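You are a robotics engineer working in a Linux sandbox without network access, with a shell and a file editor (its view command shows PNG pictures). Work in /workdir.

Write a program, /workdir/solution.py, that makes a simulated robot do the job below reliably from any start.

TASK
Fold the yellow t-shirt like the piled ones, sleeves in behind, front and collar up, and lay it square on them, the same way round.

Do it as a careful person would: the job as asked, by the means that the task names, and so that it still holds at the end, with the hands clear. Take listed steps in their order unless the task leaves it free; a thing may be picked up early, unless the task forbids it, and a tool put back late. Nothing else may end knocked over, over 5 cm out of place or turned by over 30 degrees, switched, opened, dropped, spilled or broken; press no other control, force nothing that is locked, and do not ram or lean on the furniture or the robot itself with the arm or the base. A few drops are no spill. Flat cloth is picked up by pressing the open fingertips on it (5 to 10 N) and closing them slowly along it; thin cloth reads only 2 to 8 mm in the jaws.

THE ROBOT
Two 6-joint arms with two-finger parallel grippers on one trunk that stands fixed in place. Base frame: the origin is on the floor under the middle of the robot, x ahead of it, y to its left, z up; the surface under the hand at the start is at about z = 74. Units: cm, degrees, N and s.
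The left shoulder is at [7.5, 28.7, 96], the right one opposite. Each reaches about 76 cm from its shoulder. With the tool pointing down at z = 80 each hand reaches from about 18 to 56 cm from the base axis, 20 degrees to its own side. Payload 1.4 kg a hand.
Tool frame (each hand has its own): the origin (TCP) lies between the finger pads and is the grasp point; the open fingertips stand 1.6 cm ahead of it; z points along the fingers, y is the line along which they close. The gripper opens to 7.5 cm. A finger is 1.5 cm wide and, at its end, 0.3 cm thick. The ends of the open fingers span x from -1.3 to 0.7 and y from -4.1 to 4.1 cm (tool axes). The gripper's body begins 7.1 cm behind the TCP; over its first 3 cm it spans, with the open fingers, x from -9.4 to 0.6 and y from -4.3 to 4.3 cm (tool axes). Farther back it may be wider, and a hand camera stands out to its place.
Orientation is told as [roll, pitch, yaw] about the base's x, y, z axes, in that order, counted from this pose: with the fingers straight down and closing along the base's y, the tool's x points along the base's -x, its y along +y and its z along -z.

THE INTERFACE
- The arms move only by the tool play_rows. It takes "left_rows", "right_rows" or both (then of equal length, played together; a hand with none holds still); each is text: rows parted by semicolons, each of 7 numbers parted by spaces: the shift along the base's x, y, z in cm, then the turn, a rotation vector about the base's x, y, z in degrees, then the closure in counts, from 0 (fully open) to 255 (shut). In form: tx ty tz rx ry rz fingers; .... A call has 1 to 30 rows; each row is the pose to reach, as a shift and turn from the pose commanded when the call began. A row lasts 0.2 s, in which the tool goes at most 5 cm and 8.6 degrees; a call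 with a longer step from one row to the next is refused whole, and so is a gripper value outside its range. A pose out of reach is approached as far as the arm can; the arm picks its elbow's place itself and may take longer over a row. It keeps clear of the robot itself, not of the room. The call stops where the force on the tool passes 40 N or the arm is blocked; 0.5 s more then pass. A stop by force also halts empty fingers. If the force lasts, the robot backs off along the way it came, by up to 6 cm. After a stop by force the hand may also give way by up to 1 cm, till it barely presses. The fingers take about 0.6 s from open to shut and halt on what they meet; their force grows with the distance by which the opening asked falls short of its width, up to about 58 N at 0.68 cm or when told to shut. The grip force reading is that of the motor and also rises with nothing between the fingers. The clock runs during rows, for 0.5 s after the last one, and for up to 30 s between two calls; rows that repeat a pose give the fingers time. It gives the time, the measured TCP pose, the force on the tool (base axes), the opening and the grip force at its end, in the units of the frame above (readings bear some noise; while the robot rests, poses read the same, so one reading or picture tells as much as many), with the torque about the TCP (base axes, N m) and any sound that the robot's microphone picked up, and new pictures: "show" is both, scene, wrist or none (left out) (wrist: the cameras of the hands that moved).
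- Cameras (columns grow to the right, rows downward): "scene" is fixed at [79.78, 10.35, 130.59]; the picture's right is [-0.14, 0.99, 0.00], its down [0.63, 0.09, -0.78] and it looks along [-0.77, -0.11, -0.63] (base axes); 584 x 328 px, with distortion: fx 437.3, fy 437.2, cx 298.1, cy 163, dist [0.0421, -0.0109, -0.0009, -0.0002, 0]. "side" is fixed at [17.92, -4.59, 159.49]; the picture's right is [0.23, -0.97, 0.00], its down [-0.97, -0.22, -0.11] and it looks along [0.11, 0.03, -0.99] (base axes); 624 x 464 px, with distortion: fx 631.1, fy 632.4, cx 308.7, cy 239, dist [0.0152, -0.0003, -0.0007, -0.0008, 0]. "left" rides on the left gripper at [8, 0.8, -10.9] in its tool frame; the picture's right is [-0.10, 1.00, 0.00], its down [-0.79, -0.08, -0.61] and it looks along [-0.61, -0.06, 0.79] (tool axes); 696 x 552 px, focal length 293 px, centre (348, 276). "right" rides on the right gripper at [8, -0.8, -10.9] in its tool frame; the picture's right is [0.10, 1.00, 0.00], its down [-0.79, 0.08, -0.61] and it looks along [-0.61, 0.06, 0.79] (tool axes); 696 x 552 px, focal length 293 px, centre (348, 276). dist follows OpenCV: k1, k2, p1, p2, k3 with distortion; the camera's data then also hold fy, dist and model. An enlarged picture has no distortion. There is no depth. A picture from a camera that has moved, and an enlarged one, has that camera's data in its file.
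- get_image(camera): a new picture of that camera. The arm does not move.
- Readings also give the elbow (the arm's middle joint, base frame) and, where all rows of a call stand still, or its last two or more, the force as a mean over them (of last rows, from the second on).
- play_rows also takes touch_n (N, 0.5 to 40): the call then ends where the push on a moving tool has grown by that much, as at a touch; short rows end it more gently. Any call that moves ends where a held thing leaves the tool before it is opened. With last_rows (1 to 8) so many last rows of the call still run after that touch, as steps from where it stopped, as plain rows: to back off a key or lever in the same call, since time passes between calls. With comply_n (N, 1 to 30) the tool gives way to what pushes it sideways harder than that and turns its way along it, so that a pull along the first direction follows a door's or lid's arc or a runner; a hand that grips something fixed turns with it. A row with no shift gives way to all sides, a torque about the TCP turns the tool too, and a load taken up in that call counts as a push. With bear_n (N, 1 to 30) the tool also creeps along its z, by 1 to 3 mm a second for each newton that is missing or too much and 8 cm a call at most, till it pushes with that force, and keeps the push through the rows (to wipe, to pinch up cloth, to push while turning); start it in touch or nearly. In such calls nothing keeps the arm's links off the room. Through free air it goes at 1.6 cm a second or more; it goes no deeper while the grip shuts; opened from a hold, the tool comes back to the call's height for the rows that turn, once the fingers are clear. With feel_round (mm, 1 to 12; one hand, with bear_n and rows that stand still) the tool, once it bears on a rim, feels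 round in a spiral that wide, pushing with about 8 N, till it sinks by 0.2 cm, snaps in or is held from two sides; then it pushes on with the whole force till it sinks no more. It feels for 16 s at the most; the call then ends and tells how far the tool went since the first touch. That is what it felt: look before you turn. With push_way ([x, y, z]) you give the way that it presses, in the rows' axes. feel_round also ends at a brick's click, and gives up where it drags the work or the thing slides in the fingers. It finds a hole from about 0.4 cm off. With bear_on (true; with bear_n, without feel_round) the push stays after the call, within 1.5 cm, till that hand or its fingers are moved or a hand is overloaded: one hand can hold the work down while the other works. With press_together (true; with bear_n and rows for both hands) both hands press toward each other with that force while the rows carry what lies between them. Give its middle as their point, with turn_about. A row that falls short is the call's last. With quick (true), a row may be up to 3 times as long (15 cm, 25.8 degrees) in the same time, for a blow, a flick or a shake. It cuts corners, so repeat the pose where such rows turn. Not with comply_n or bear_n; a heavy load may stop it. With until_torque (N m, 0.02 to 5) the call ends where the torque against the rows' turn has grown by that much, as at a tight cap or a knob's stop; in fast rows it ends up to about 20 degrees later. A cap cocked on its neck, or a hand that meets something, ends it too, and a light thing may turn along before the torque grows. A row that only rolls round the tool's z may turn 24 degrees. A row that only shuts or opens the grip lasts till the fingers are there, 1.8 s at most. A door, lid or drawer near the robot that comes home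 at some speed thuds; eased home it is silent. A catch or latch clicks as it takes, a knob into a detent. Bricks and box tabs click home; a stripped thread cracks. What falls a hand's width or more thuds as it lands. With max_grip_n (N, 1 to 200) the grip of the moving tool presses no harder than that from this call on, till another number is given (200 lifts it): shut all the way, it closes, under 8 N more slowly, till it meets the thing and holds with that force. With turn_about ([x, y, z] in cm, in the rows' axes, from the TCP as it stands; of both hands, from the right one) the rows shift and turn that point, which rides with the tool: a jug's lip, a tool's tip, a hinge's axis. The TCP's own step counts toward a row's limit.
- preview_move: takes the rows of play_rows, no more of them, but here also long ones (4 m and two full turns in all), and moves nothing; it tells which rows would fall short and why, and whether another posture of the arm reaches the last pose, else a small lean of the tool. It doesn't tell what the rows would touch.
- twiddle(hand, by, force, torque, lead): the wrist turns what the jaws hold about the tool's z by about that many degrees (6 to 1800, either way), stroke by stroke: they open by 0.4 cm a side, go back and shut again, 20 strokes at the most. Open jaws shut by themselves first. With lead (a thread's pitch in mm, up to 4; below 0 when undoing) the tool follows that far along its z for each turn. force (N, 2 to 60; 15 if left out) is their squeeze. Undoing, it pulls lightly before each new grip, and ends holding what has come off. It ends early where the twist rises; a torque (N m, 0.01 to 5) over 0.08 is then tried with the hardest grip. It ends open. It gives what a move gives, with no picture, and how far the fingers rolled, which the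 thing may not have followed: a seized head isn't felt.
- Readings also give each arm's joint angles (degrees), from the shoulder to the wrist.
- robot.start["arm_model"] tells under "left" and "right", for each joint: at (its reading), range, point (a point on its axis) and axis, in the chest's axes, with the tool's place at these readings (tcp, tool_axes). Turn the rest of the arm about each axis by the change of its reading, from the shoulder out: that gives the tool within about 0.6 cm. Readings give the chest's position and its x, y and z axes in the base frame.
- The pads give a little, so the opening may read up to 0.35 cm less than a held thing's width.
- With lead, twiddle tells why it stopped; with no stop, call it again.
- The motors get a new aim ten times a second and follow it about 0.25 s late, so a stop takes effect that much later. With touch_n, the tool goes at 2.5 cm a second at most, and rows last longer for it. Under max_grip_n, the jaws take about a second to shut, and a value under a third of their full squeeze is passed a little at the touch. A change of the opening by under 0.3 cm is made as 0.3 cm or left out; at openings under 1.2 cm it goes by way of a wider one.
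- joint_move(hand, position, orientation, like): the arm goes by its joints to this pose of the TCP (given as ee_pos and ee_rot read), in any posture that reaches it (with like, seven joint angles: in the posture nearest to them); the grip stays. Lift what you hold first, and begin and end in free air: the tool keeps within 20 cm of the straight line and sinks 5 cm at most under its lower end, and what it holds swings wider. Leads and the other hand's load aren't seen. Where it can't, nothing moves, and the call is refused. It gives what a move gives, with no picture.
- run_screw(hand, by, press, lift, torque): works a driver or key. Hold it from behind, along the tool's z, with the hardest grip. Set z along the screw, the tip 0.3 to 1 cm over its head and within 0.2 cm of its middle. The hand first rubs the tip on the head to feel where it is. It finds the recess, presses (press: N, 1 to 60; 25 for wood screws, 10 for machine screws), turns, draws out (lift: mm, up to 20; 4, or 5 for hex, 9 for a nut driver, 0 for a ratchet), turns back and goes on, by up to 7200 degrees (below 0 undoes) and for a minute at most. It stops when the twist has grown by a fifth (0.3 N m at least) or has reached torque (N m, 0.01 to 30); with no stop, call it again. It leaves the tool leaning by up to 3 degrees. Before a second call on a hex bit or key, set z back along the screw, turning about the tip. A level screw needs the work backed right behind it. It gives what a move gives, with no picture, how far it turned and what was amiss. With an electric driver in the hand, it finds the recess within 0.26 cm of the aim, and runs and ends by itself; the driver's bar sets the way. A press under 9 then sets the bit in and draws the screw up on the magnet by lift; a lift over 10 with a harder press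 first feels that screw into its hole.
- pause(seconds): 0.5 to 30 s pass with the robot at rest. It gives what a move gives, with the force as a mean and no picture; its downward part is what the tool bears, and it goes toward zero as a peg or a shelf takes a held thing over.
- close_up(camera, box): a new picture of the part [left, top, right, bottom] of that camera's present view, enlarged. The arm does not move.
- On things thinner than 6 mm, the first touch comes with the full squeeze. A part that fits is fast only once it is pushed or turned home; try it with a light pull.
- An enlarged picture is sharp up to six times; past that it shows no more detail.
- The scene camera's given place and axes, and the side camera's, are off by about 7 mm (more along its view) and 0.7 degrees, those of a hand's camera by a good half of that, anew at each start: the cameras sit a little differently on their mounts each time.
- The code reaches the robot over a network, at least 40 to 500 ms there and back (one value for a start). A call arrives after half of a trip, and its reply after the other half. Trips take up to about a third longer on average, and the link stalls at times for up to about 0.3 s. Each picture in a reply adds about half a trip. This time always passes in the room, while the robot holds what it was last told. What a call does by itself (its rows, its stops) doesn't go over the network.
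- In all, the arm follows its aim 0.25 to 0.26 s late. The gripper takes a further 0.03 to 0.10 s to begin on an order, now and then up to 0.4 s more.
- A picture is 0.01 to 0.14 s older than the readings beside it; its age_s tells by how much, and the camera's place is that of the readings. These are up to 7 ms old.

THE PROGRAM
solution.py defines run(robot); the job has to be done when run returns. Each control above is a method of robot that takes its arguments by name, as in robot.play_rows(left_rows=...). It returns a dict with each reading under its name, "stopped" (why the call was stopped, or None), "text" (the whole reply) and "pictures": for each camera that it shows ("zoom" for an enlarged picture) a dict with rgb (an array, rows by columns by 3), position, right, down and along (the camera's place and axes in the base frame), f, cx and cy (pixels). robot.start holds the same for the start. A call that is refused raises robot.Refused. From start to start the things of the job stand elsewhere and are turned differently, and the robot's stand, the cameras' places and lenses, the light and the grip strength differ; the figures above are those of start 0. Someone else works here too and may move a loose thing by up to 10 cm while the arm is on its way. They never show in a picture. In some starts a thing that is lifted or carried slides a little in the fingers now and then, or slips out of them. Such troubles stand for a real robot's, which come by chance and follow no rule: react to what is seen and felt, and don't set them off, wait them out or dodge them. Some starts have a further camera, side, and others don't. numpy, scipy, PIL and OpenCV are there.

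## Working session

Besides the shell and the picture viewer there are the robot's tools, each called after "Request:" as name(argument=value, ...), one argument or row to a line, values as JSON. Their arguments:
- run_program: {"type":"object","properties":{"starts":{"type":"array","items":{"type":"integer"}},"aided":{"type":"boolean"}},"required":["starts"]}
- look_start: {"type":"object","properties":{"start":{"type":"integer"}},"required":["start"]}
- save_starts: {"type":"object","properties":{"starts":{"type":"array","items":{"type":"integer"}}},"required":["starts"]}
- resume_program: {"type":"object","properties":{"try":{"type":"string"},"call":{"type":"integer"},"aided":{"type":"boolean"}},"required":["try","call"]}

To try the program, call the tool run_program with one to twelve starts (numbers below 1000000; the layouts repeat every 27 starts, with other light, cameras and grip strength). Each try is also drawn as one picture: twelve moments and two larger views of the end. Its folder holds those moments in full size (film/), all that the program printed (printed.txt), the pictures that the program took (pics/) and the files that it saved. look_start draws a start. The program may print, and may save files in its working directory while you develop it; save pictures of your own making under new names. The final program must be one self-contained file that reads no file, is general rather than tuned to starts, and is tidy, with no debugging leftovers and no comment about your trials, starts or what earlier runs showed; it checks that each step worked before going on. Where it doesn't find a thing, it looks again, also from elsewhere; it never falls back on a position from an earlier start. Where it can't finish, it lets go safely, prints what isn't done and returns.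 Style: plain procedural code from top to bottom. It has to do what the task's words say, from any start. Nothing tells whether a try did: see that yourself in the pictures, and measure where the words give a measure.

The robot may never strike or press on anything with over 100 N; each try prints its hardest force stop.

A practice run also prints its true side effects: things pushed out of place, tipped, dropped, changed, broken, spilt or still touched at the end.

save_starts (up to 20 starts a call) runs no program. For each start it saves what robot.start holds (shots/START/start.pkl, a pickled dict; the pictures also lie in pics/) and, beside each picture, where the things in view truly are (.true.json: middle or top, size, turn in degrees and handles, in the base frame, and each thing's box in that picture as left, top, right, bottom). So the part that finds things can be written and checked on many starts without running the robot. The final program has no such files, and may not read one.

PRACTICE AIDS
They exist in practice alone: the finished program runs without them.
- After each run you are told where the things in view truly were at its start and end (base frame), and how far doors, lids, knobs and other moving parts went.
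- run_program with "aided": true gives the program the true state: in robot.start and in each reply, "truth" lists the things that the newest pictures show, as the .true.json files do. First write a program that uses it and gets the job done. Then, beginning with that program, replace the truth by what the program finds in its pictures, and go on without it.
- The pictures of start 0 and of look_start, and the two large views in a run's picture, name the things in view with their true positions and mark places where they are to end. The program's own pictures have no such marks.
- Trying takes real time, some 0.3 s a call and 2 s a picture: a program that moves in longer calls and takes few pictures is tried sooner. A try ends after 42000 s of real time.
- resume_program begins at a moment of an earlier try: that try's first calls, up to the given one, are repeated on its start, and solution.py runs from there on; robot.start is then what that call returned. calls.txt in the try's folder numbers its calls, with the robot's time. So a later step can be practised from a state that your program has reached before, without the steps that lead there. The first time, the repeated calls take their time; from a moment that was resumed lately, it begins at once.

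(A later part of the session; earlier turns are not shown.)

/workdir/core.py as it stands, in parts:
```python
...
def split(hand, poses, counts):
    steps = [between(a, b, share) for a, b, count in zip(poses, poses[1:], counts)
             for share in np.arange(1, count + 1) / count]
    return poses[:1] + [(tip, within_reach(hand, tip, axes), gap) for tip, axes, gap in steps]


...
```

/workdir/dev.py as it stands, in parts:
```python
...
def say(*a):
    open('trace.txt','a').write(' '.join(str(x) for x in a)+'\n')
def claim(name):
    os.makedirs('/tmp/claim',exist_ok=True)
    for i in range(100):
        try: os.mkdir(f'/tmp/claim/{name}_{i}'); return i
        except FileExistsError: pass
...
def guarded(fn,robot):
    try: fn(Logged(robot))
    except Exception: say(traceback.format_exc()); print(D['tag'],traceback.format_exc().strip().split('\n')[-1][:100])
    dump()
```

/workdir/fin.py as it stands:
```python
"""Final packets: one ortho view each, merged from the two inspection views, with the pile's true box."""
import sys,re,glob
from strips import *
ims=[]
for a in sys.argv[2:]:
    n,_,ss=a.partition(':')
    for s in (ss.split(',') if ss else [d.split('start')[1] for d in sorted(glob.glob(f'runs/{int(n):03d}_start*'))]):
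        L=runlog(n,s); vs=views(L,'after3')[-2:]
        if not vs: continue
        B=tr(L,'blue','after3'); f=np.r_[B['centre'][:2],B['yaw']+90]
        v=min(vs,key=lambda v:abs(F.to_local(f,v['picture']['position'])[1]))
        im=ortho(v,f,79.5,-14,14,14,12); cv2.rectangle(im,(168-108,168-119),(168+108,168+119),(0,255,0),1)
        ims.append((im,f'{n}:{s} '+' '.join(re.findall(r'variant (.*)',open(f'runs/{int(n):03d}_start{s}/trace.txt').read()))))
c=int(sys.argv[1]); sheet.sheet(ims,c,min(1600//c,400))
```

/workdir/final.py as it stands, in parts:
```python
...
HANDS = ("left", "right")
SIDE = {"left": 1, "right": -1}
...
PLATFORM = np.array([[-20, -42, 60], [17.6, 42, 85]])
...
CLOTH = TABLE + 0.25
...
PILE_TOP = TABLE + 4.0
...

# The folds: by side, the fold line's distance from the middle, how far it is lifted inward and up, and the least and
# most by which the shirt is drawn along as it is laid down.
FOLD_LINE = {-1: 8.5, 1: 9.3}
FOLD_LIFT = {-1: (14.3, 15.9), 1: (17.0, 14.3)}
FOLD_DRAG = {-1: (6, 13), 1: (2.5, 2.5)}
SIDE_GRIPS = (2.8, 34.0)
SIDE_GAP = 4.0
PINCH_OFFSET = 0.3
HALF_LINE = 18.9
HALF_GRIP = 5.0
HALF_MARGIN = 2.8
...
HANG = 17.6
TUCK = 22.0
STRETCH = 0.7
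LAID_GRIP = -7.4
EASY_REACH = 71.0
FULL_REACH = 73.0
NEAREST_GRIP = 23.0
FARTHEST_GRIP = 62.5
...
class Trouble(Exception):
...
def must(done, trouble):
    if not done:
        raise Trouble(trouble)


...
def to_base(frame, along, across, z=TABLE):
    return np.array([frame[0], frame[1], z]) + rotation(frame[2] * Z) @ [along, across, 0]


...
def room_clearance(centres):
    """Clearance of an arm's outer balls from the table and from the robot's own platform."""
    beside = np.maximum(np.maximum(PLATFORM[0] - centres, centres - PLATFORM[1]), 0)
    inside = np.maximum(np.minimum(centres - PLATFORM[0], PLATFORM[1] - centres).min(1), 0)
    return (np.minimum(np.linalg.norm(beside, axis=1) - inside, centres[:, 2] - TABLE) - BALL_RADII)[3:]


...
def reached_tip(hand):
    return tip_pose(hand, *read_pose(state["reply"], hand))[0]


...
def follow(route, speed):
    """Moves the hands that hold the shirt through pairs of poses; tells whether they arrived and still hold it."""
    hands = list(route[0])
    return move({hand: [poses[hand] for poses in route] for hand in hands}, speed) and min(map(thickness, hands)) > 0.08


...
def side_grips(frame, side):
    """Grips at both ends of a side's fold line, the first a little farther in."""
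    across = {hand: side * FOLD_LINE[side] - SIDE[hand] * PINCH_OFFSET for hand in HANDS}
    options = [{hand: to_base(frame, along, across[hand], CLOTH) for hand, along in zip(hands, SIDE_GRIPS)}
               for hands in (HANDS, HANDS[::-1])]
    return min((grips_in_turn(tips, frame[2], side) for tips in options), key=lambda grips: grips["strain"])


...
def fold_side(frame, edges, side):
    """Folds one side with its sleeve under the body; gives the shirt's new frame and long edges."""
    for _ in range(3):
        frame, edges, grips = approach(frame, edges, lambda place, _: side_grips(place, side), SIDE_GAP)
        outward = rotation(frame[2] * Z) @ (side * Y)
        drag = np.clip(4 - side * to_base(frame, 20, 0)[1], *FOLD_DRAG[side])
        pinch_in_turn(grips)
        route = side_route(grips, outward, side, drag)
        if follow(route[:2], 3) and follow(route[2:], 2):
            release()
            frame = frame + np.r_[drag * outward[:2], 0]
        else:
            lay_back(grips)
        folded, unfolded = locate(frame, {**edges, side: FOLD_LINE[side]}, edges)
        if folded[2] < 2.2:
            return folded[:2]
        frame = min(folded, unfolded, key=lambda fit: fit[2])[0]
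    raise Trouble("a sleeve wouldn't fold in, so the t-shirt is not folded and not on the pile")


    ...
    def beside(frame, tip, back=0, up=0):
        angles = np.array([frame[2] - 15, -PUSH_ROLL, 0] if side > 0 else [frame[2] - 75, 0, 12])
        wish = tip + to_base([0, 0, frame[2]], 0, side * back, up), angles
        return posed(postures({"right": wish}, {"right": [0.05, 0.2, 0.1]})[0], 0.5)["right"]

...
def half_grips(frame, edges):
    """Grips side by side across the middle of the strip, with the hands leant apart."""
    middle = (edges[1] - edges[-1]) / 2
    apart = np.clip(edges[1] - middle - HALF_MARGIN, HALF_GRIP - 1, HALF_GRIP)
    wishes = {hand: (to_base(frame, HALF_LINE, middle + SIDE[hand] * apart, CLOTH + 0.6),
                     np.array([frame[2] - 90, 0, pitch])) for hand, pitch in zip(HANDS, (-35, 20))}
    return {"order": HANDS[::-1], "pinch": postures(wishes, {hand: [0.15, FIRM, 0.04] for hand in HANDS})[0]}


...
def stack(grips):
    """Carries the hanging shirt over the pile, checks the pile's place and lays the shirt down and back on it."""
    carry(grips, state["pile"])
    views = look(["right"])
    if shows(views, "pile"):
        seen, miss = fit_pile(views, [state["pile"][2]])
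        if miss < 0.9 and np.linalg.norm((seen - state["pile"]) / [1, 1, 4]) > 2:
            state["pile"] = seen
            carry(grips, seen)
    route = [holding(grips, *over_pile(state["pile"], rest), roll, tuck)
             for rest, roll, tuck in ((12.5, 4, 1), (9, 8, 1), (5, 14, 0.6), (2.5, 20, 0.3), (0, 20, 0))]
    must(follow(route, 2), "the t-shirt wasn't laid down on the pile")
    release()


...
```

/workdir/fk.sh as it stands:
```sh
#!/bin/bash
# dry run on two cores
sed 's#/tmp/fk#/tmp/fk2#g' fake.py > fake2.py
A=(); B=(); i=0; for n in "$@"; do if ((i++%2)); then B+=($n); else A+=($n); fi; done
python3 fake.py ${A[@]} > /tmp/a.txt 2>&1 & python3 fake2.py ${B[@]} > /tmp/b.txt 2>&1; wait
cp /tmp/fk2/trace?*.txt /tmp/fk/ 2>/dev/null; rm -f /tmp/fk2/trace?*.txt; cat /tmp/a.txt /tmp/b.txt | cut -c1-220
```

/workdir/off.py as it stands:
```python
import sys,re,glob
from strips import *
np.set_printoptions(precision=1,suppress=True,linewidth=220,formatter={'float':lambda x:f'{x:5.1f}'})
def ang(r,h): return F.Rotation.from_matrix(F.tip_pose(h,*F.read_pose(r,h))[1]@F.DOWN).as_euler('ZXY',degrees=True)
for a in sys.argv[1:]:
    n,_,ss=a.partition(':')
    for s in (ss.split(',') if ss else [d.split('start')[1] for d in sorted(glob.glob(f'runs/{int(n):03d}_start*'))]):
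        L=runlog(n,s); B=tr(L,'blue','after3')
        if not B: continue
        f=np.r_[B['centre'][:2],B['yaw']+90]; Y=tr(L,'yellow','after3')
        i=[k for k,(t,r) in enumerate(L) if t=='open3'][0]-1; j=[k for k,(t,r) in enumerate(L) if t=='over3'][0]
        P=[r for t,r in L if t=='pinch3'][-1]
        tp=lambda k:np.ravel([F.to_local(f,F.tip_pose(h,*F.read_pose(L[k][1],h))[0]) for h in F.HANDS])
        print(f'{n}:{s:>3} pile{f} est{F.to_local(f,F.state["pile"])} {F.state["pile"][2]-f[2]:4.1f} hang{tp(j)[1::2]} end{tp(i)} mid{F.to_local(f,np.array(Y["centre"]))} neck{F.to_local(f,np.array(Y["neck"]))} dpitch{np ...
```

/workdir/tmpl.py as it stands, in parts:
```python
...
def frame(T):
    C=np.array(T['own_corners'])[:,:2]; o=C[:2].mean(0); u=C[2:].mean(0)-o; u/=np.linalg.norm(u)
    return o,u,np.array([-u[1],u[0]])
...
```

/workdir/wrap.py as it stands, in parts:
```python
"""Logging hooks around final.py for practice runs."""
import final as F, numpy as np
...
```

```bash
cd /workdir; python fin.py 4 027; python wid.py 027; python off.py 027; python slv.py 027
```

```text
027:  1 22 strip [ 15.3  15.9  16.6] margin [  3.5   4.9] final L [  8.0   8.0   8.4   9.1] R [  7.5   8.2   9.1   9.3] W [ 15.5  16.3  17.5  18.4] th 0.65 0.61
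027: 12 28 strip [ 13.1  14.1  15.7] margin [  4.0   3.8] final L [  9.1   9.3  10.0   9.8] R [  7.2   7.6   8.1   9.0] W [ 16.2  16.9  18.2  18.8] th 0.68 0.57
027: 15 22 strip [ 16.1  17.2  16.5] margin [  5.3   4.1] final L [  8.3   8.6   8.9   8.7] R [  8.0   8.7   9.1   9.5] W [ 16.2  17.3  18.0  18.2] th 0.61 0.68
027: 16 28 strip [ 15.7  16.5  16.1] margin [  4.1   4.4] final L [  8.0   8.7   9.6   8.7] R [  8.3   8.5   8.8   9.1] W [ 16.3  17.3  18.4  17.8] th 0.66 0.66
027:  2 28 strip [ 15.2  15.0  16.2] margin [  3.8   4.0] final L [  8.2   9.0   9.3   9.5] R [  7.4   8.0   8.7   9.2] W [ 15.6  16.9  18.0  18.7] th 0.65 0.61
027: 22 28 strip [ 15.6  14.7  15.5] margin [  3.7   3.3] final L [  9.2   9.2   9.3   9.7] R [  7.0   7.3   7.7   7.6] W [ 16.1  16.5  17.0  17.2] th 0.6 0.64
027: 25 22 strip [ 15.4  17.1  16.0] margin [  4.3   4.7] final L [  8.7   9.0   9.4   9.8] R [  7.8   8.7   9.4   9.6] W [ 16.5  17.7  18.8  19.4] th 0.43 0.74
027:  3 22 strip [ 15.7  15.5  16.1] margin [  4.0   3.9] final L [  6.6   8.3   9.7   9.8] R [  8.6   9.5  10.1  10.2] W [ 15.2  17.8  19.7  20.0] th 0.61 0.71
027:  5 28 strip [ 17.3  16.5  17.4] margin [  4.0   4.4] final L [  7.7   8.5   8.9   8.3] R [  8.6   8.6   9.0   9.2] W [ 16.3  17.1  17.9  17.5] th 0.65 0.59
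027:  7 22 strip [ 15.2  14.1  14.7] margin [  3.6   3.5] final L [  8.3   8.4   9.3   9.5] R [  7.7   8.1   8.3   8.4] W [ 16.0  16.5  17.6  17.9] th 0.74 0.64
027:  8 22 strip [ 14.4  14.4  15.1] margin [  3.9   3.9] final L [  7.6   nan   nan   7.7] R [  8.3   9.3  10.2  10.2] W [ 15.9   nan   nan  17.9] th 0.62 0.59
027:  1 pile[ 33.4 -41.2  25.0] est[ -0.2   0.1] -0.5 hang[  5.4  -4.6] end[ -6.1   5.0  -6.2  -4.7] mid[  0.6   0.1] neck[  9.9   0.0] dpitch[-24.2  -2.0]
027: 12 pile[ 40.5 -36.4  29.0] est[ -0.1   0.7]  0.2 hang[  5.7  -3.3] end[ -7.0   4.8  -7.0  -3.9] mid[ -0.3   0.7] neck[  9.2   0.6] dpitch[-26.3   6.9]
027: 15 pile[ 36.5 -37.8  28.0] est[ -0.2   0.2] -0.0 hang[  6.0  -5.0] end[ -6.7   5.2  -7.0  -4.9] mid[  0.2   0.2] neck[ 10.4  -1.0] dpitch[-19.4   3.6]
027: 16 pile[ 30.7 -30.3  21.0] est[ -0.2   0.1]  0.8 hang[  6.2  -5.1] end[ -6.8   4.9  -6.8  -5.0] mid[ -0.2   0.3] neck[ 10.3  -0.7] dpitch[-25.7  13.2]
027:  2 pile[ 32.1 -39.4  26.0] est[ -0.6   0.7] -1.0 hang[  5.9  -4.1] end[ -6.8   4.9  -7.1  -4.2] mid[  0.0  -0.1] neck[  9.9  -1.3] dpitch[-26.0   8.2]
027: 22 pile[ 36.9 -35.7  15.0] est[ -0.9   0.6] -1.0 hang[  5.9  -4.7] end[ -8.3   5.6  -8.5  -4.0] mid[ -1.0   0.5] neck[  9.0   0.5] dpitch[-25.8  13.6]
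027: 25 pile[ 43.2 -32.5  24.0] est[  0.6   0.3] -0.1 hang[  5.9  -4.9] end[ -6.8   5.5  -6.9  -5.0] mid[ -1.3  -0.3] neck[  8.7  -1.3] dpitch[-22.7   8.3]
027:  3 pile[ 34.9 -37.1  27.0] est[  0.2  -0.2]  1.1 hang[  5.6  -5.1] end[ -6.3   4.3  -6.3  -5.7] mid[  0.3  -0.4] neck[ 10.6  -1.7] dpitch[-19.7   3.2]
027:  5 pile[ 38.4 -31.8   4.0] est[ -0.2  -0.3]  0.2 hang[  5.8  -5.5] end[ -7.7   4.6  -7.5  -5.4] mid[ -1.0   0.4] neck[ 10.4  -0.2] dpitch[-30.2  12.5]
027:  7 pile[ 38.2 -36.5  26.0] est[  0.6  -0.0]  1.2 hang[  5.3  -4.3] end[ -6.7   4.8  -6.2  -4.6] mid[ -0.4   0.8] neck[  9.5   0.4] dpitch[-20.7   5.1]
027:  8 pile[ 34.1 -37.4  34.0] est[ -0.4   0.2]  1.2 hang[  5.7  -4.1] end[ -6.5   3.9  -6.7  -5.1] mid[  0.7  -0.8] neck[ 10.4  -2.5] dpitch[-19.8  -1.3]
027:  1 |1 e -7.5 hemR -1.0 slR[ 31.6   5.7] top 2.0 |2 e -6.5 8.5 hemL  3.2 hemR -2.9 slR[ 31.3   6.5] slL[ 32.3  -3.0] top 2.6 |3 nk  0.0 hem[  3.7  -3.9] sl[ -0.9  -3.4] ext[  8.1  -8.4]
027: 12 |1 e -6.1 hemR -0.4 slR[ 32.8   4.5] top 2.0 |2 e -6.1 7.7 hemL  0.4 hemR -1.3 slR[ 33.0   5.3] slL[ 33.2  -3.5] top 2.7 |3 nk  0.6 hem[  5.1  -1.3] sl[  2.1  -2.7] ext[  9.2  -9.8]
027: 15 |1 e -7.5 hemR -1.1 slR[ 31.8   6.0] top 1.9 |2 e -6.7 9.6 hemL  4.9 hemR -1.9 slR[ 31.8   6.4] slL[ 31.3  -3.6] top 2.1 |3 nk -1.0 hem[  4.5  -2.0] sl[  0.3  -1.1] ext[  8.6  -9.4]
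027: 16 |1 e -8.1 hemR -3.9 slR[ 31.6   4.5] top 2.2 |2 e -7.5 8.7 hemL  3.3 hemR -3.4 slR[ 31.6   4.7] slL[ 31.2  -4.2] top 2.5 |3 nk -0.7 hem[  5.8  -2.9] sl[ -0.0  -3.6] ext[  7.7  -8.9]
027: 19 |1 e -8.1 hemR -2.9 slR[ 30.9   5.1] top 2.0 |2 e -7.2 8.6 hemL  3.6 hemR -0.6 slR[ 31.3   5.8] slL[ 32.8  -3.9] top 2.7
027:  2 |1 e -7.6 hemR -2.7 slR[ 30.2   0.4] top 2.1 |2 e -6.8 8.2 hemL  1.7 hemR -3.1 slR[ 30.6   1.7] slL[ 32.9  -4.3] top 3.1 |3 nk -1.3 hem[  5.0  -3.8] sl[ -0.0  -3.9] ext[  7.4 -10.0]
027: 22 |1 e -7.8 hemR -3.4 slR[ 30.8   5.2] top 1.8 |2 e -6.8 8.3 hemL  1.6 hemR -3.6 slR[ 31.1   6.6] slL[ 32.6  -3.6] top 2.5 |3 nk  0.5 hem[  2.9  -4.7] sl[ -0.6  -3.4] ext[  9.1  -8.0]
027: 25 |1 e -7.6 hemR -1.6 slR[ 31.7   5.7] top 1.9 |2 e -7.2 8.7 hemL  1.5 hemR -2.7 slR[ 30.6   6.3] slL[ 31.3  -3.1] top 3.5 |3 nk -1.3 hem[  1.8  -7.4] sl[ -1.5  -1.2] ext[  9.9  -8.8]
027:  3 |1 e -7.5 hemR -2.0 slR[ 31.0   5.7] top 2.0 |2 e -6.6 8.5 hemL  3.9 hemR -1.4 slR[ 31.5   5.5] slL[ 31.7  -3.6] top 2.4 |3 nk -1.7 hem[  6.4  -4.1] sl[  0.2  -5.0] ext[  7.4 -10.0]
027:  5 |1 e -8.4 hemR -2.7 slR[ 31.0   4.7] top 1.9 |2 e -7.9 8.4 hemL  2.7 hemR -3.2 slR[ 30.6   4.7] slL[ 31.4  -4.4] top 2.7 |3 nk -0.2 hem[  4.9  -4.8] sl[ -3.2  -3.6] ext[  8.4  -8.7]
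027:  7 |1 e -6.7 hemR -0.8 slR[ 32.3   6.0] top 2.0 |2 e -5.7 9.0 hemL  2.9 hemR -1.3 slR[ 31.7   7.3] slL[ 31.7  -2.3] top 3.1 |3 nk  0.4 hem[  5.8  -2.1] sl[  4.0  -2.9] ext[  9.8  -8.0]
027:  8 |1 e -7.1 hemR -0.9 slR[ 31.4   5.9] top 2.0 |2 e -6.2 8.1 hemL  1.4 hemR -2.2 slR[ 31.3   6.6] slL[ 32.3  -3.2] top 3.0 |3 nk -2.5 hem[  0.4  -5.6] sl[  1.6  -3.6] ext[  7.6 -10.7]
```

View /workdir/v.png

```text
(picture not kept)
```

```bash
cd /workdir; sed -n '/\[over3\]/,$p' runs/027_start19/trace.txt | cut -c1-300; grep -h "STOP\|    !" runs/027*/trace.txt | cut -c1-260 | sort | uniq -c
```

```text
#79 [over3] pause n=0 t=152.0 real=1727
    l tip=[ 37.69 -21.9   96.87] rot=[  1.7 -68.2 -54.3] F=[-2.19, 4.46, -0.55] gap=0.66 g=43.6
    r tip=[ 44.78 -30.31  96.19] rot=[ 40.2  30.3 -47.9] F=[-0.91, 0.89, -1.78] gap=0.63 g=46.4
pilefit [ 33.01 -33.66  37.45] 0.13
lay l [ 32.96 -25.52  91.45] [-51.   4. -69.] r [ 40.17 -34.35  91.45] [-67.  30.  34.]
lay l [ 30.33 -27.74  88.3 ] [-53.   9. -69.] r [ 37.54 -36.57  88.3 ] [-65.  28.  34.]
lay l [ 27.63 -30.44  84.7 ] [-63.  19. -66.] r [ 34.84 -39.27  84.7 ] [-55.  19.  29.]
lay l [ 25.86 -31.8   82.45] [-69.  -0. -40.] r [ 33.07 -40.63  82.45] [-52.  21.  29.]
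lay l [ 22.79 -32.31  80.2 ] [-31. -31. -20.] r [ 30.   -41.14  80.2 ] [-51.  20.  26.]
#81 [way3_3] play_rows n=8 t=155.5 real=1921
    l tip=[ 29.82 -28.22  87.15] rot=[ 25.  -65.4 -79.1] F=[0.0, 3.3, 1.6] gap=0.63 g=43.1
    r tip=[ 36.88 -36.73  87.32] rot=[ 30.4  31.3 -47.4] F=[-0.1, 0.8, 1.4] gap=0.63 g=46.3
#82 [way3_3] play_rows n=7 t=157.7 real=2039
    l tip=[ 26.67 -32.51  82.62] rot=[ -1.3 -41.1 -66.5] F=[-2.2, 8.2, -0.4] gap=0.63 g=42.6
    r tip=[ 33.06 -40.44  81.88] rot=[ 23.9  28.4 -41.3] F=[0.0, 0.2, 1.2] gap=0.63 g=46.6
#83 [way3_3] play_rows n=7 t=160.1 real=2162
    l tip=[ 24.75 -32.88  81.  ] rot=[-29.3 -24.9 -26.9] F=[-0.5, 6.6, 3.4] gap=0.63 g=42.8
    r tip=[ 30.28 -40.72  79.79] rot=[ 22.7  26.6 -41.8] F=[3.5, -2.5, -1.6] gap=0.63 g=46.0
    ! left hand out of reach, approached as far as the arm can: row 6 (row 6: the arm would meet the robot's body; short by 0.3 cm and 4.0 degrees)
#84 [way3_3] pause n=0 t=161.4 real=2226
    l tip=[ 24.66 -32.86  80.98] rot=[-29.3 -24.6 -26.7] F=[-0.5, 7.63, 3.38] gap=0.63 g=42.9
    r tip=[ 30.28 -40.72  79.79] rot=[ 22.6  26.6 -41.8] F=[3.16, -2.18, -1.26] gap=0.63 g=46.5
#85 [way3_3] play_rows n=4 t=162.5 real=2276
    l tip=[ 24.66 -32.86  80.98] rot=[-29.3 -24.6 -26.7] F=[-1.2, 6.8, 3.1] gap=0.63 g=42.4
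    r tip=[ 30.21 -40.84  79.8 ] rot=[ 22.7  26.4 -41.6] F=[4.1, -2.4, -1.3] gap=0.63 g=47.1
    ! left hand out of reach, approached as far as the arm can: row 1 (row 1: the arm would meet the robot's body; short by 0.3 cm and 2.0 degrees)
#86 [way3_3] pause n=0 t=163.8 real=2342
    l tip=[ 24.65 -32.86  80.98] rot=[-29.3 -24.6 -26.7] F=[-0.67, 6.8, 3.56] gap=0.63 g=42.8
    r tip=[ 30.2  -40.84  79.8 ] rot=[ 22.7  26.4 -41.6] F=[3.17, -1.67, -1.55] gap=0.63 g=46.8
#87 [way3_3] play_rows n=4 t=165.0 real=2397
    l tip=[ 24.64 -32.86  80.98] rot=[-29.4 -24.5 -26.7] F=[0.2, 7.4, 3.4] gap=0.63 g=42.6
    r tip=[ 30.06 -40.97  79.95] rot=[ 22.2  25.6 -41.5] F=[2.4, -1.7, -1.9] gap=0.63 g=46.2
    ! left hand out of reach, approached as far as the arm can: row 2 (row 2: the arm would meet the robot's body; short by 1.0 cm and 5.0 degrees)
#88 [way3_3] pause n=0 t=166.3 real=2437
    l tip=[ 24.63 -32.87  80.98] rot=[-29.4 -24.5 -26.7] F=[-0.11, 5.87, 3.58] gap=0.63 g=42.8
    r tip=[ 30.06 -41.01  79.92] rot=[ 22.1  25.5 -41.5] F=[2.99, -1.74, -1.57] gap=0.63 g=46.4
FOLLOW FAILED
#89 [way3_3] play_rows n=2 t=167.5 real=2468
    l tip=[ 24.62 -32.87  80.98] rot=[-29.4 -24.5 -26.7] F=[0.01, 5.47, 3.44] gap=0.63 g=42.4
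    r tip=[ 30.07 -41.01  79.92] rot=[ 22.1  25.4 -41.5] F=[2.79, -1.92, -1.49] gap=0.63 g=46.9
#90 [open3] play_rows n=6 t=169.5 real=2527
    l tip=[ 23.36 -31.41  82.34] rot=[-29.2 -21.1 -26.9] F=[3.3, -8.4, -1.1] gap=3.53 g=0.1
    r tip=[ 30.33 -42.08  82.28] rot=[ 21.8  24.1 -41. ] F=[0.7, 0.4, -2.3] gap=3.39 g=0.0
#91 [open3] play_rows n=5 t=171.4 real=2568
    l tip=[ 24.67 -28.36  90.66] rot=[-29.3 -20.8 -26.2] F=[0.1, -1.7, -2.0] gap=3.92 g=0.1
    r tip=[ 31.03 -45.34  90.45] rot=[ 21.6  13.  -44.7] F=[0.2, 0.3, -2.1] gap=3.99 g=0.1
      1     ! left hand out of reach, approached as far as the arm can: row 1 (row 1: the arm would meet the robot's body; short by 0.3 cm and 2.0 degrees)
      1     ! left hand out of reach, approached as far as the arm can: row 2 (row 2: the arm would meet the robot's body; short by 1.0 cm and 5.0 degrees)
      1     ! left hand out of reach, approached as far as the arm can: row 6 (row 6: the arm would meet the robot's body; short by 0.3 cm and 4.0 degrees)
```

```bash
cd /workdir && for s in 3 8 2 16 1 12; do echo == $s; grep -A2 "pinch3\] play_rows" runs/027_start$s/trace.txt | tail -7 | grep tip | cut -c1-130; grep "^lay" runs/027_start$s/trace.txt | tail -6 | cut -c1-140; done
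```

```text
== 3
    r tip=[37.74 -8.89 75.05] rot=[ -6.6  27.  -90.1] F=[-0.5, -0.4, 3.1] gap=7.21 g=0.0
    l tip=[36.88  0.46 74.92] rot=[ -3.  -43.6 -83.1] F=[-2.18, 2.41, 8.78] gap=7.21 g=0.4
    r tip=[37.84 -8.23 74.61] rot=[ -6.5  29.5 -90. ] F=[-1.08, -1.61, 6.55] gap=7.21 g=0.0
    l tip=[37.36 -0.11 74.91] rot=[ -1.7 -45.2 -84.3] F=[-4.1, 2.5, 10.1] gap=0.61 g=36.7
    r tip=[38.04 -7.66 74.54] rot=[ -6.6  31.7 -90.1] F=[-3.1, -0.5, 10.6] gap=0.71 g=39.5
lay l [ 42.43 -26.87  96.94] [-62.  -0. -63.] r [ 47.58 -36.53  96.94] [-79.  37.  34.]
lay l [ 37.06 -29.74  91.45] [-62.   4. -63.] r [ 42.21 -39.4   91.45] [-76.  32.  33.]
lay l [ 33.97 -31.39  88.3 ] [-62.   8. -63.] r [ 39.12 -41.05  88.3 ] [-75.  29.  32.]
lay l [ 30.45 -33.39  84.7 ] [-62.  13. -55.] r [ 35.61 -43.06  84.7 ] [-66.  22.  27.]
lay l [ 28.38 -34.59  82.45] [-66.  11. -53.] r [ 33.53 -44.25  82.45] [-63.  23.  27.]
lay l [ 26.45 -35.8   80.2 ] [-72.   7. -50.] r [ 31.61 -45.47  80.2 ] [-62.  21.  24.]
== 8
    r tip=[39.31 -9.59 74.58] rot=[ -0.9  32.  -95.8] F=[-1.78, -1.28, 5.4] gap=7.2 g=0.1
    l tip=[40.   -1.66 74.93] rot=[   6.5  -43.2 -101.4] F=[-3.16, 3.11, 10.01] gap=7.2 g=0.0
    r tip=[39.37 -9.36 74.54] rot=[ -0.8  32.9 -95.6] F=[-1.98, -2.21, 8.33] gap=7.2 g=0.0
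    l tip=[40.35 -2.22 74.97] rot=[   8.1  -44.7 -102.6] F=[-2.2, 3.6, 7.8] gap=0.62 g=36.2
    r tip=[39.71 -8.88 74.45] rot=[  0.2  34.8 -94.7] F=[0.2, -2.6, 9.3] gap=0.59 g=51.1
lay l [ 39.83 -26.67  96.94] [-55.  -0. -62.] r [ 45.64 -34.91  96.94] [-72.  37.  34.]
lay l [ 34.84 -30.19  91.45] [-55.   4. -62.] r [ 40.66 -38.43  91.45] [-69.  31.  32.]
lay l [ 31.97 -32.21  88.3 ] [-55.   8. -62.] r [ 37.78 -40.45  88.3 ] [-67.  28.  32.]
lay l [ 28.95 -34.63  84.7 ] [-61.   6. -52.] r [ 34.76 -42.87  84.7 ] [-58.  21.  28.]
lay l [ 27.21 -36.14  82.45] [-68.   4. -50.] r [ 33.03 -44.38  82.45] [-54.  22.  28.]
lay l [ 25.41 -37.6   80.2 ] [-75.   3. -51.] r [ 31.22 -45.84  80.2 ] [-53.  22.  25.]
== 2
    r tip=[40.24 -6.64 74.39] rot=[  4.4  29.  -86.5] F=[-2.02, -1.14, 4.48] gap=7.2 g=0.1
    l tip=[40.2   1.92 74.94] rot=[  6.6 -43.6 -93.8] F=[-1.3, 1.89, 9.34] gap=7.16 g=0.0
    r tip=[40.31 -6.35 74.32] rot=[  4.6  30.2 -86.2] F=[-1.48, -2.05, 8.1] gap=7.2 g=0.1
    l tip=[40.7   1.43 74.93] rot=[  8.4 -44.9 -95.2] F=[1.0, 1.2, 9.5] gap=0.65 g=46.9
    r tip=[40.53 -5.87 74.29] rot=[  5.6  31.6 -85.3] F=[-2.1, -1.8, 8.2] gap=0.61 g=46.5
lay l [ 39.1  -29.15  96.94] [-65.  -0. -69.] r [ 43.69 -39.    96.94] [-83.  32.  37.]
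lay l [ 33.56 -31.73  91.45] [-65.   4. -69.] r [ 38.15 -41.58  91.45] [-79.  26.  36.]
lay l [ 30.37 -33.21  88.3 ] [-65.   8. -69.] r [ 34.96 -43.06  88.3 ] [-77.  24.  37.]
lay l [ 26.9  -35.05  84.7 ] [-69.  12. -61.] r [ 31.49 -44.9   84.7 ] [-68.  18.  34.]
lay l [ 24.92 -36.15  82.45] [-77.  12. -58.] r [ 29.51 -46.    82.45] [-66.  21.  34.]
lay l [ 22.98 -37.06  80.2 ] [-84.   0. -51.] r [ 27.57 -46.91  80.2 ] [-65.  20.  27.]
== 16
    r tip=[37.46 -6.45 75.22] rot=[ -0.8  27.2 -88.6] F=[-0.1, -0.2, 2.4] gap=7.1 g=1.0
    l tip=[37.4   3.29 74.88] rot=[  1.7 -43.4 -89.8] F=[-1.18, 2.07, 8.23] gap=7.19 g=0.1
    r tip=[37.42 -5.89 74.62] rot=[ -1.2  29.1 -88.7] F=[-2.16, -1.64, 4.92] gap=7.1 g=0.1
    l tip=[37.67  2.81 74.91] rot=[  3.1 -44.7 -91.1] F=[-1.2, 1.1, 11.9] gap=0.66 g=38.5
    r tip=[37.74 -5.29 74.55] rot=[ -0.3  31.5 -87.9] F=[-2.6, -1.1, 10.5] gap=0.66 g=44.3
lay l [ 38.77 -20.63  96.94] [-68.   0. -68.] r [ 43.02 -31.21  96.94] [-82.  28.  43.]
lay l [ 33.11 -22.92  91.45] [-68.   4. -68.] r [ 37.35 -33.5   91.45] [-79.  24.  43.]
lay l [ 29.86 -24.24  88.3 ] [-68.   8. -68.] r [ 34.1  -34.82  88.3 ] [-76.  21.  44.]
lay l [ 26.3  -25.87  84.7 ] [-72.  14. -58.] r [ 30.54 -36.45  84.7 ] [-69.  16.  41.]
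lay l [ 23.96 -26.78  82.45] [-71.   8. -33.] r [ 28.2  -37.36  82.45] [-68.  21.  35.]
lay l [ 21.91 -27.32  80.2 ] [-76.   0. -25.] r [ 26.15 -37.91  80.2 ] [-67.  21.  32.]
== 1
    r tip=[38.55 -6.15 74.51] rot=[ -2.6  35.7 -93.1] F=[-1.96, -0.93, 4.64] gap=7.16 g=0.2
    l tip=[39.08  2.48 75.11] rot=[ -0.1 -38.2 -93.7] F=[-3.18, 2.61, 9.75] gap=7.2 g=0.0
    r tip=[38.59 -5.91 74.43] rot=[ -2.6  36.7 -92.9] F=[-2.06, -1.91, 8.45] gap=7.16 g=0.1
    l tip=[39.49  1.99 75.08] rot=[  1.2 -39.5 -94.7] F=[-3.1, 1.0, 10.5] gap=0.65 g=44.0
    r tip=[38.88 -5.49 74.37] rot=[ -1.7  38.4 -92.1] F=[-1.7, -2.3, 12.5] gap=0.61 g=42.6
lay l [ 41.09 -31.33  96.94] [-65.   1. -63.] r [ 45.57 -41.14  96.94] [-81.  39.  33.]
lay l [ 35.61 -33.91  91.45] [-65.   4. -60.] r [ 40.09 -43.73  91.45] [-79.  32.  32.]
lay l [ 32.41 -35.37  88.3 ] [-65.   8. -60.] r [ 36.89 -45.18  88.3 ] [-77.  30.  32.]
lay l [ 28.78 -37.1   84.7 ] [-67.  10. -57.] r [ 33.26 -46.91  84.7 ] [-67.  21.  26.]
lay l [ 26.68 -38.21  82.45] [-71.   8. -57.] r [ 31.16 -48.02  82.45] [-64.  23.  27.]
lay l [ 24.81 -39.08  80.2 ] [-78.  -1. -57.] r [ 29.29 -48.9   80.2 ] [-62.  20.  27.]
== 12
    r tip=[43.97 -6.31 75.2 ] rot=[  1.6  31.2 -91.4] F=[-0.9, -0.3, 1.7] gap=7.2 g=0.1
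    l tip=[44.35  1.67 74.99] rot=[ -1.  -43.7 -93.4] F=[-2.92, 2.4, 7.74] gap=7.18 g=0.0
    r tip=[43.96 -5.77 74.57] rot=[  1.6  33.2 -90.9] F=[-1.83, -1.35, 4.81] gap=7.2 g=0.0
    l tip=[44.84  1.09 75.  ] rot=[  1.1 -45.2 -95.1] F=[-3.8, 3.0, 9.7] gap=0.68 g=46.2
    r tip=[44.19 -5.2  74.44] rot=[  2.2  35.8 -90.2] F=[-0.2, -1.7, 9.1] gap=0.57 g=38.1
lay l [ 47.45 -25.95  96.94] [-61.  -0. -70.] r [ 52.14 -34.35  96.94] [-79.  39.  41.]
lay l [ 42.16 -28.91  91.45] [-61.   4. -70.] r [ 46.85 -37.31  91.45] [-78.  34.  40.]
lay l [ 39.1  -30.62  88.3 ] [-61.   8. -70.] r [ 43.8  -39.02  88.3 ] [-76.  31.  39.]
lay l [ 35.63 -32.72  84.7 ] [-61.  14. -58.] r [ 40.32 -41.12  84.7 ] [-64.  24.  31.]
lay l [ 33.49 -33.99  82.45] [-62.  19. -54.] r [ 38.18 -42.39  82.45] [-60.  22.  30.]
lay l [ 31.37 -35.22  80.2 ] [-63.  15. -54.] r [ 36.06 -43.63  80.2 ] [-59.  21.  28.]
```

```bash
cd /workdir && cp final.py final_v7.py && python - <<'E'
s=open('final.py').read()
def rep(a,b,n=1):
    global s
    assert s.count(a)==n,(a,s.count(a))
    s=s.replace(a,b)
rep("    inside = np.maximum(np.minimum(centres - PLATFORM[0], PLATFORM[1] - centres).min(1), 0)\n",
    "    inside = np.where(beside.any(1), 0, PLATFORM[1, 0] - centres[:, 0])\n")
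rep("""# The folds: by side, the fold line's distance from the middle, how far it is lifted inward and up, and the least and
# most by which the shirt is drawn along as it is laid down.
FOLD_LINE = {-1: 8.5, 1: 9.3}
""","""# The side folds: by side, how far from the middle the first and the second hand pinch, how far they lift inward and
# up, and the least and most by which the shirt is drawn along as it is laid down.
FOLD_LINE = {-1: (8.0, 8.7), 1: (8.9, 9.15)}
""")
rep("PINCH_OFFSET = 0.3\nHALF_LINE = 18.9\n","\n# The half fold: where it is pinched, how it is held, and where it is laid on the pile.\nHALF_LINE = 18.9\nHALF_SKEW = -2.5\n")
rep("TUCK = 22.0","TUCK = 28.0")
rep("LAID_GRIP = -7.4\n","LAID_GRIP = -7.4\n\n# How far the hands can work, and how far the pile may be left from its place.\n")
rep('''    """Grips at both ends of a side's fold line, the first a little farther in."""
    across = {hand: side * FOLD_LINE[side] - SIDE[hand] * PINCH_OFFSET for hand in HANDS}
    options = [{hand: to_base(frame, along, across[hand], CLOTH) for hand, along in zip(hands, SIDE_GRIPS)}
''','''    """Grips at both ends of a side's fold line, by whichever hands reach them with more ease."""
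    line = dict(zip(HANDS[::side], FOLD_LINE[side]))
    options = [{hand: to_base(frame, along, side * line[hand], CLOTH) for hand, along in zip(hands, SIDE_GRIPS)}
''')
rep("{**edges, side: FOLD_LINE[side]}","{**edges, side: min(FOLD_LINE[side])}")
rep('''    wishes = {hand: (to_base(frame, HALF_LINE, middle + SIDE[hand] * apart, CLOTH + 0.6),
                     np.array([frame[2] - 90, 0, pitch])) for hand, pitch in zip(HANDS, (-35, 20))}
''','''    fold = np.r_[to_base(frame, HALF_LINE, middle)[:2], frame[2] + HALF_SKEW]
    wishes = {hand: (to_base(fold, 0, SIDE[hand] * apart, CLOTH + 0.6), np.array([fold[2] - 90, 0, pitch]))
              for hand, pitch in zip(HANDS, (-35, 20))}
''')
rep('''    must(follow(route, 2), "the t-shirt wasn't laid down on the pile")
''','''    must(follow(route, 2) or max(reached_tip(hand)[2] for hand in HANDS) < PILE_TOP + 5.5,
         "the t-shirt wasn't laid down on the pile")
''')
open('final.py','w').write(s)
E
awk 'length>120' final.py
cat > solution.py <<'E'
import sys; sys.path.insert(0,'/workdir')
from wrap import *
def main(robot):
    k=claim('s')
    F.HALF_SKEW=(-1.5,-3.5)[k%2]
    say('variant',F.HALF_SKEW); print(F.HALF_SKEW,end=' ')
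    F.run(robot)
def run(robot): guarded(main,robot)
E
./fk.sh $(seq 0 26) 2>&1 | grep -v "{}$"; rm -rf /tmp/claim/s_*; for n in $(seq 0 26); do echo -n "$n "; grep "^lay" /tmp/fk/trace$n.txt | tail -3 | python -c "
import sys,re
print(*[re.findall(r'\[(.*?)\]',l)[1]+' |' for l in sys.stdin.read().strip().split('\n')])"; done
```

```text
-1.5 10 room 3 time 138 {'draw:room': 0.1}
0 -66.  14. -57. | -68.  16. -54. | -69.  10. -54. |
1 -67.  10. -56. | -71.   8. -56. | -77.  -1. -56. |
2 -68.  12. -60. | -75.  12. -58. | -82.   1. -51. |
3 -62.  13. -57. | -65.  10. -54. | -71.   6. -53. |
4 -79.  14. -57. | -79.  20. -49. | -79.  20. -41. |
5 -86.  14. -52. | -86.  20. -43. | -86.  20. -35. |
6 -78.  14. -53. | -78.  20. -44. | -78.  20. -37. |
7 -68.  14. -57. | -68.  20. -50. | -69.  16. -49. |
8 -61.   8. -56. | -68.   6. -53. | -74.   3. -53. |
9 -83.  14. -55. | -83.  20. -47. | -83.  20. -39. |
10 -81.  14. -57. | -81.  20. -49. | -81.  19. -40. |
11 -81.  14. -57. | -81.  20. -49. | -83.  12. -41. |
12 -60.  14. -56. | -61.  18. -53. | -62.  14. -53. |
13 -84.  14. -55. | -86.  19. -48. | -88.   3. -29. |
14 -91.  14. -57. | -91.  20. -49. | -91.  20. -41. |
15 -65.  14. -57. | -66.  16. -53. | -68.  11. -53. |
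16 -70.  14. -57. | -77.  17. -54. | -85.   6. -44. |
17 -86.  14. -53. | -86.  20. -44. | -86.  19. -36. |
18 -72.  14. -57. | -74.  17. -53. | -80.   8. -45. |
19 -63.  17. -65. | -71.  15. -58. | -77.  -1. -42. |
20 -121.   14.  -57. | -121.   20.  -48. | -121.   20.  -53. |
21 -84.  14. -57. | -84.  20. -49. | -84.  20. -41. |
22 -75.  14. -57. | -75.  20. -49. | -75.  19. -43. |
23 -80.  14. -57. | -80.  20. -49. | -80.  20. -41. |
24 -75.  14. -57. | -75.  19. -50. | -77.  12. -44. |
25 -70.  14. -54. | -70.  20. -46. | -70.  20. -42. |
26 -69.  14. -57. | -70.  17. -51. | -71.  12. -50. |
```

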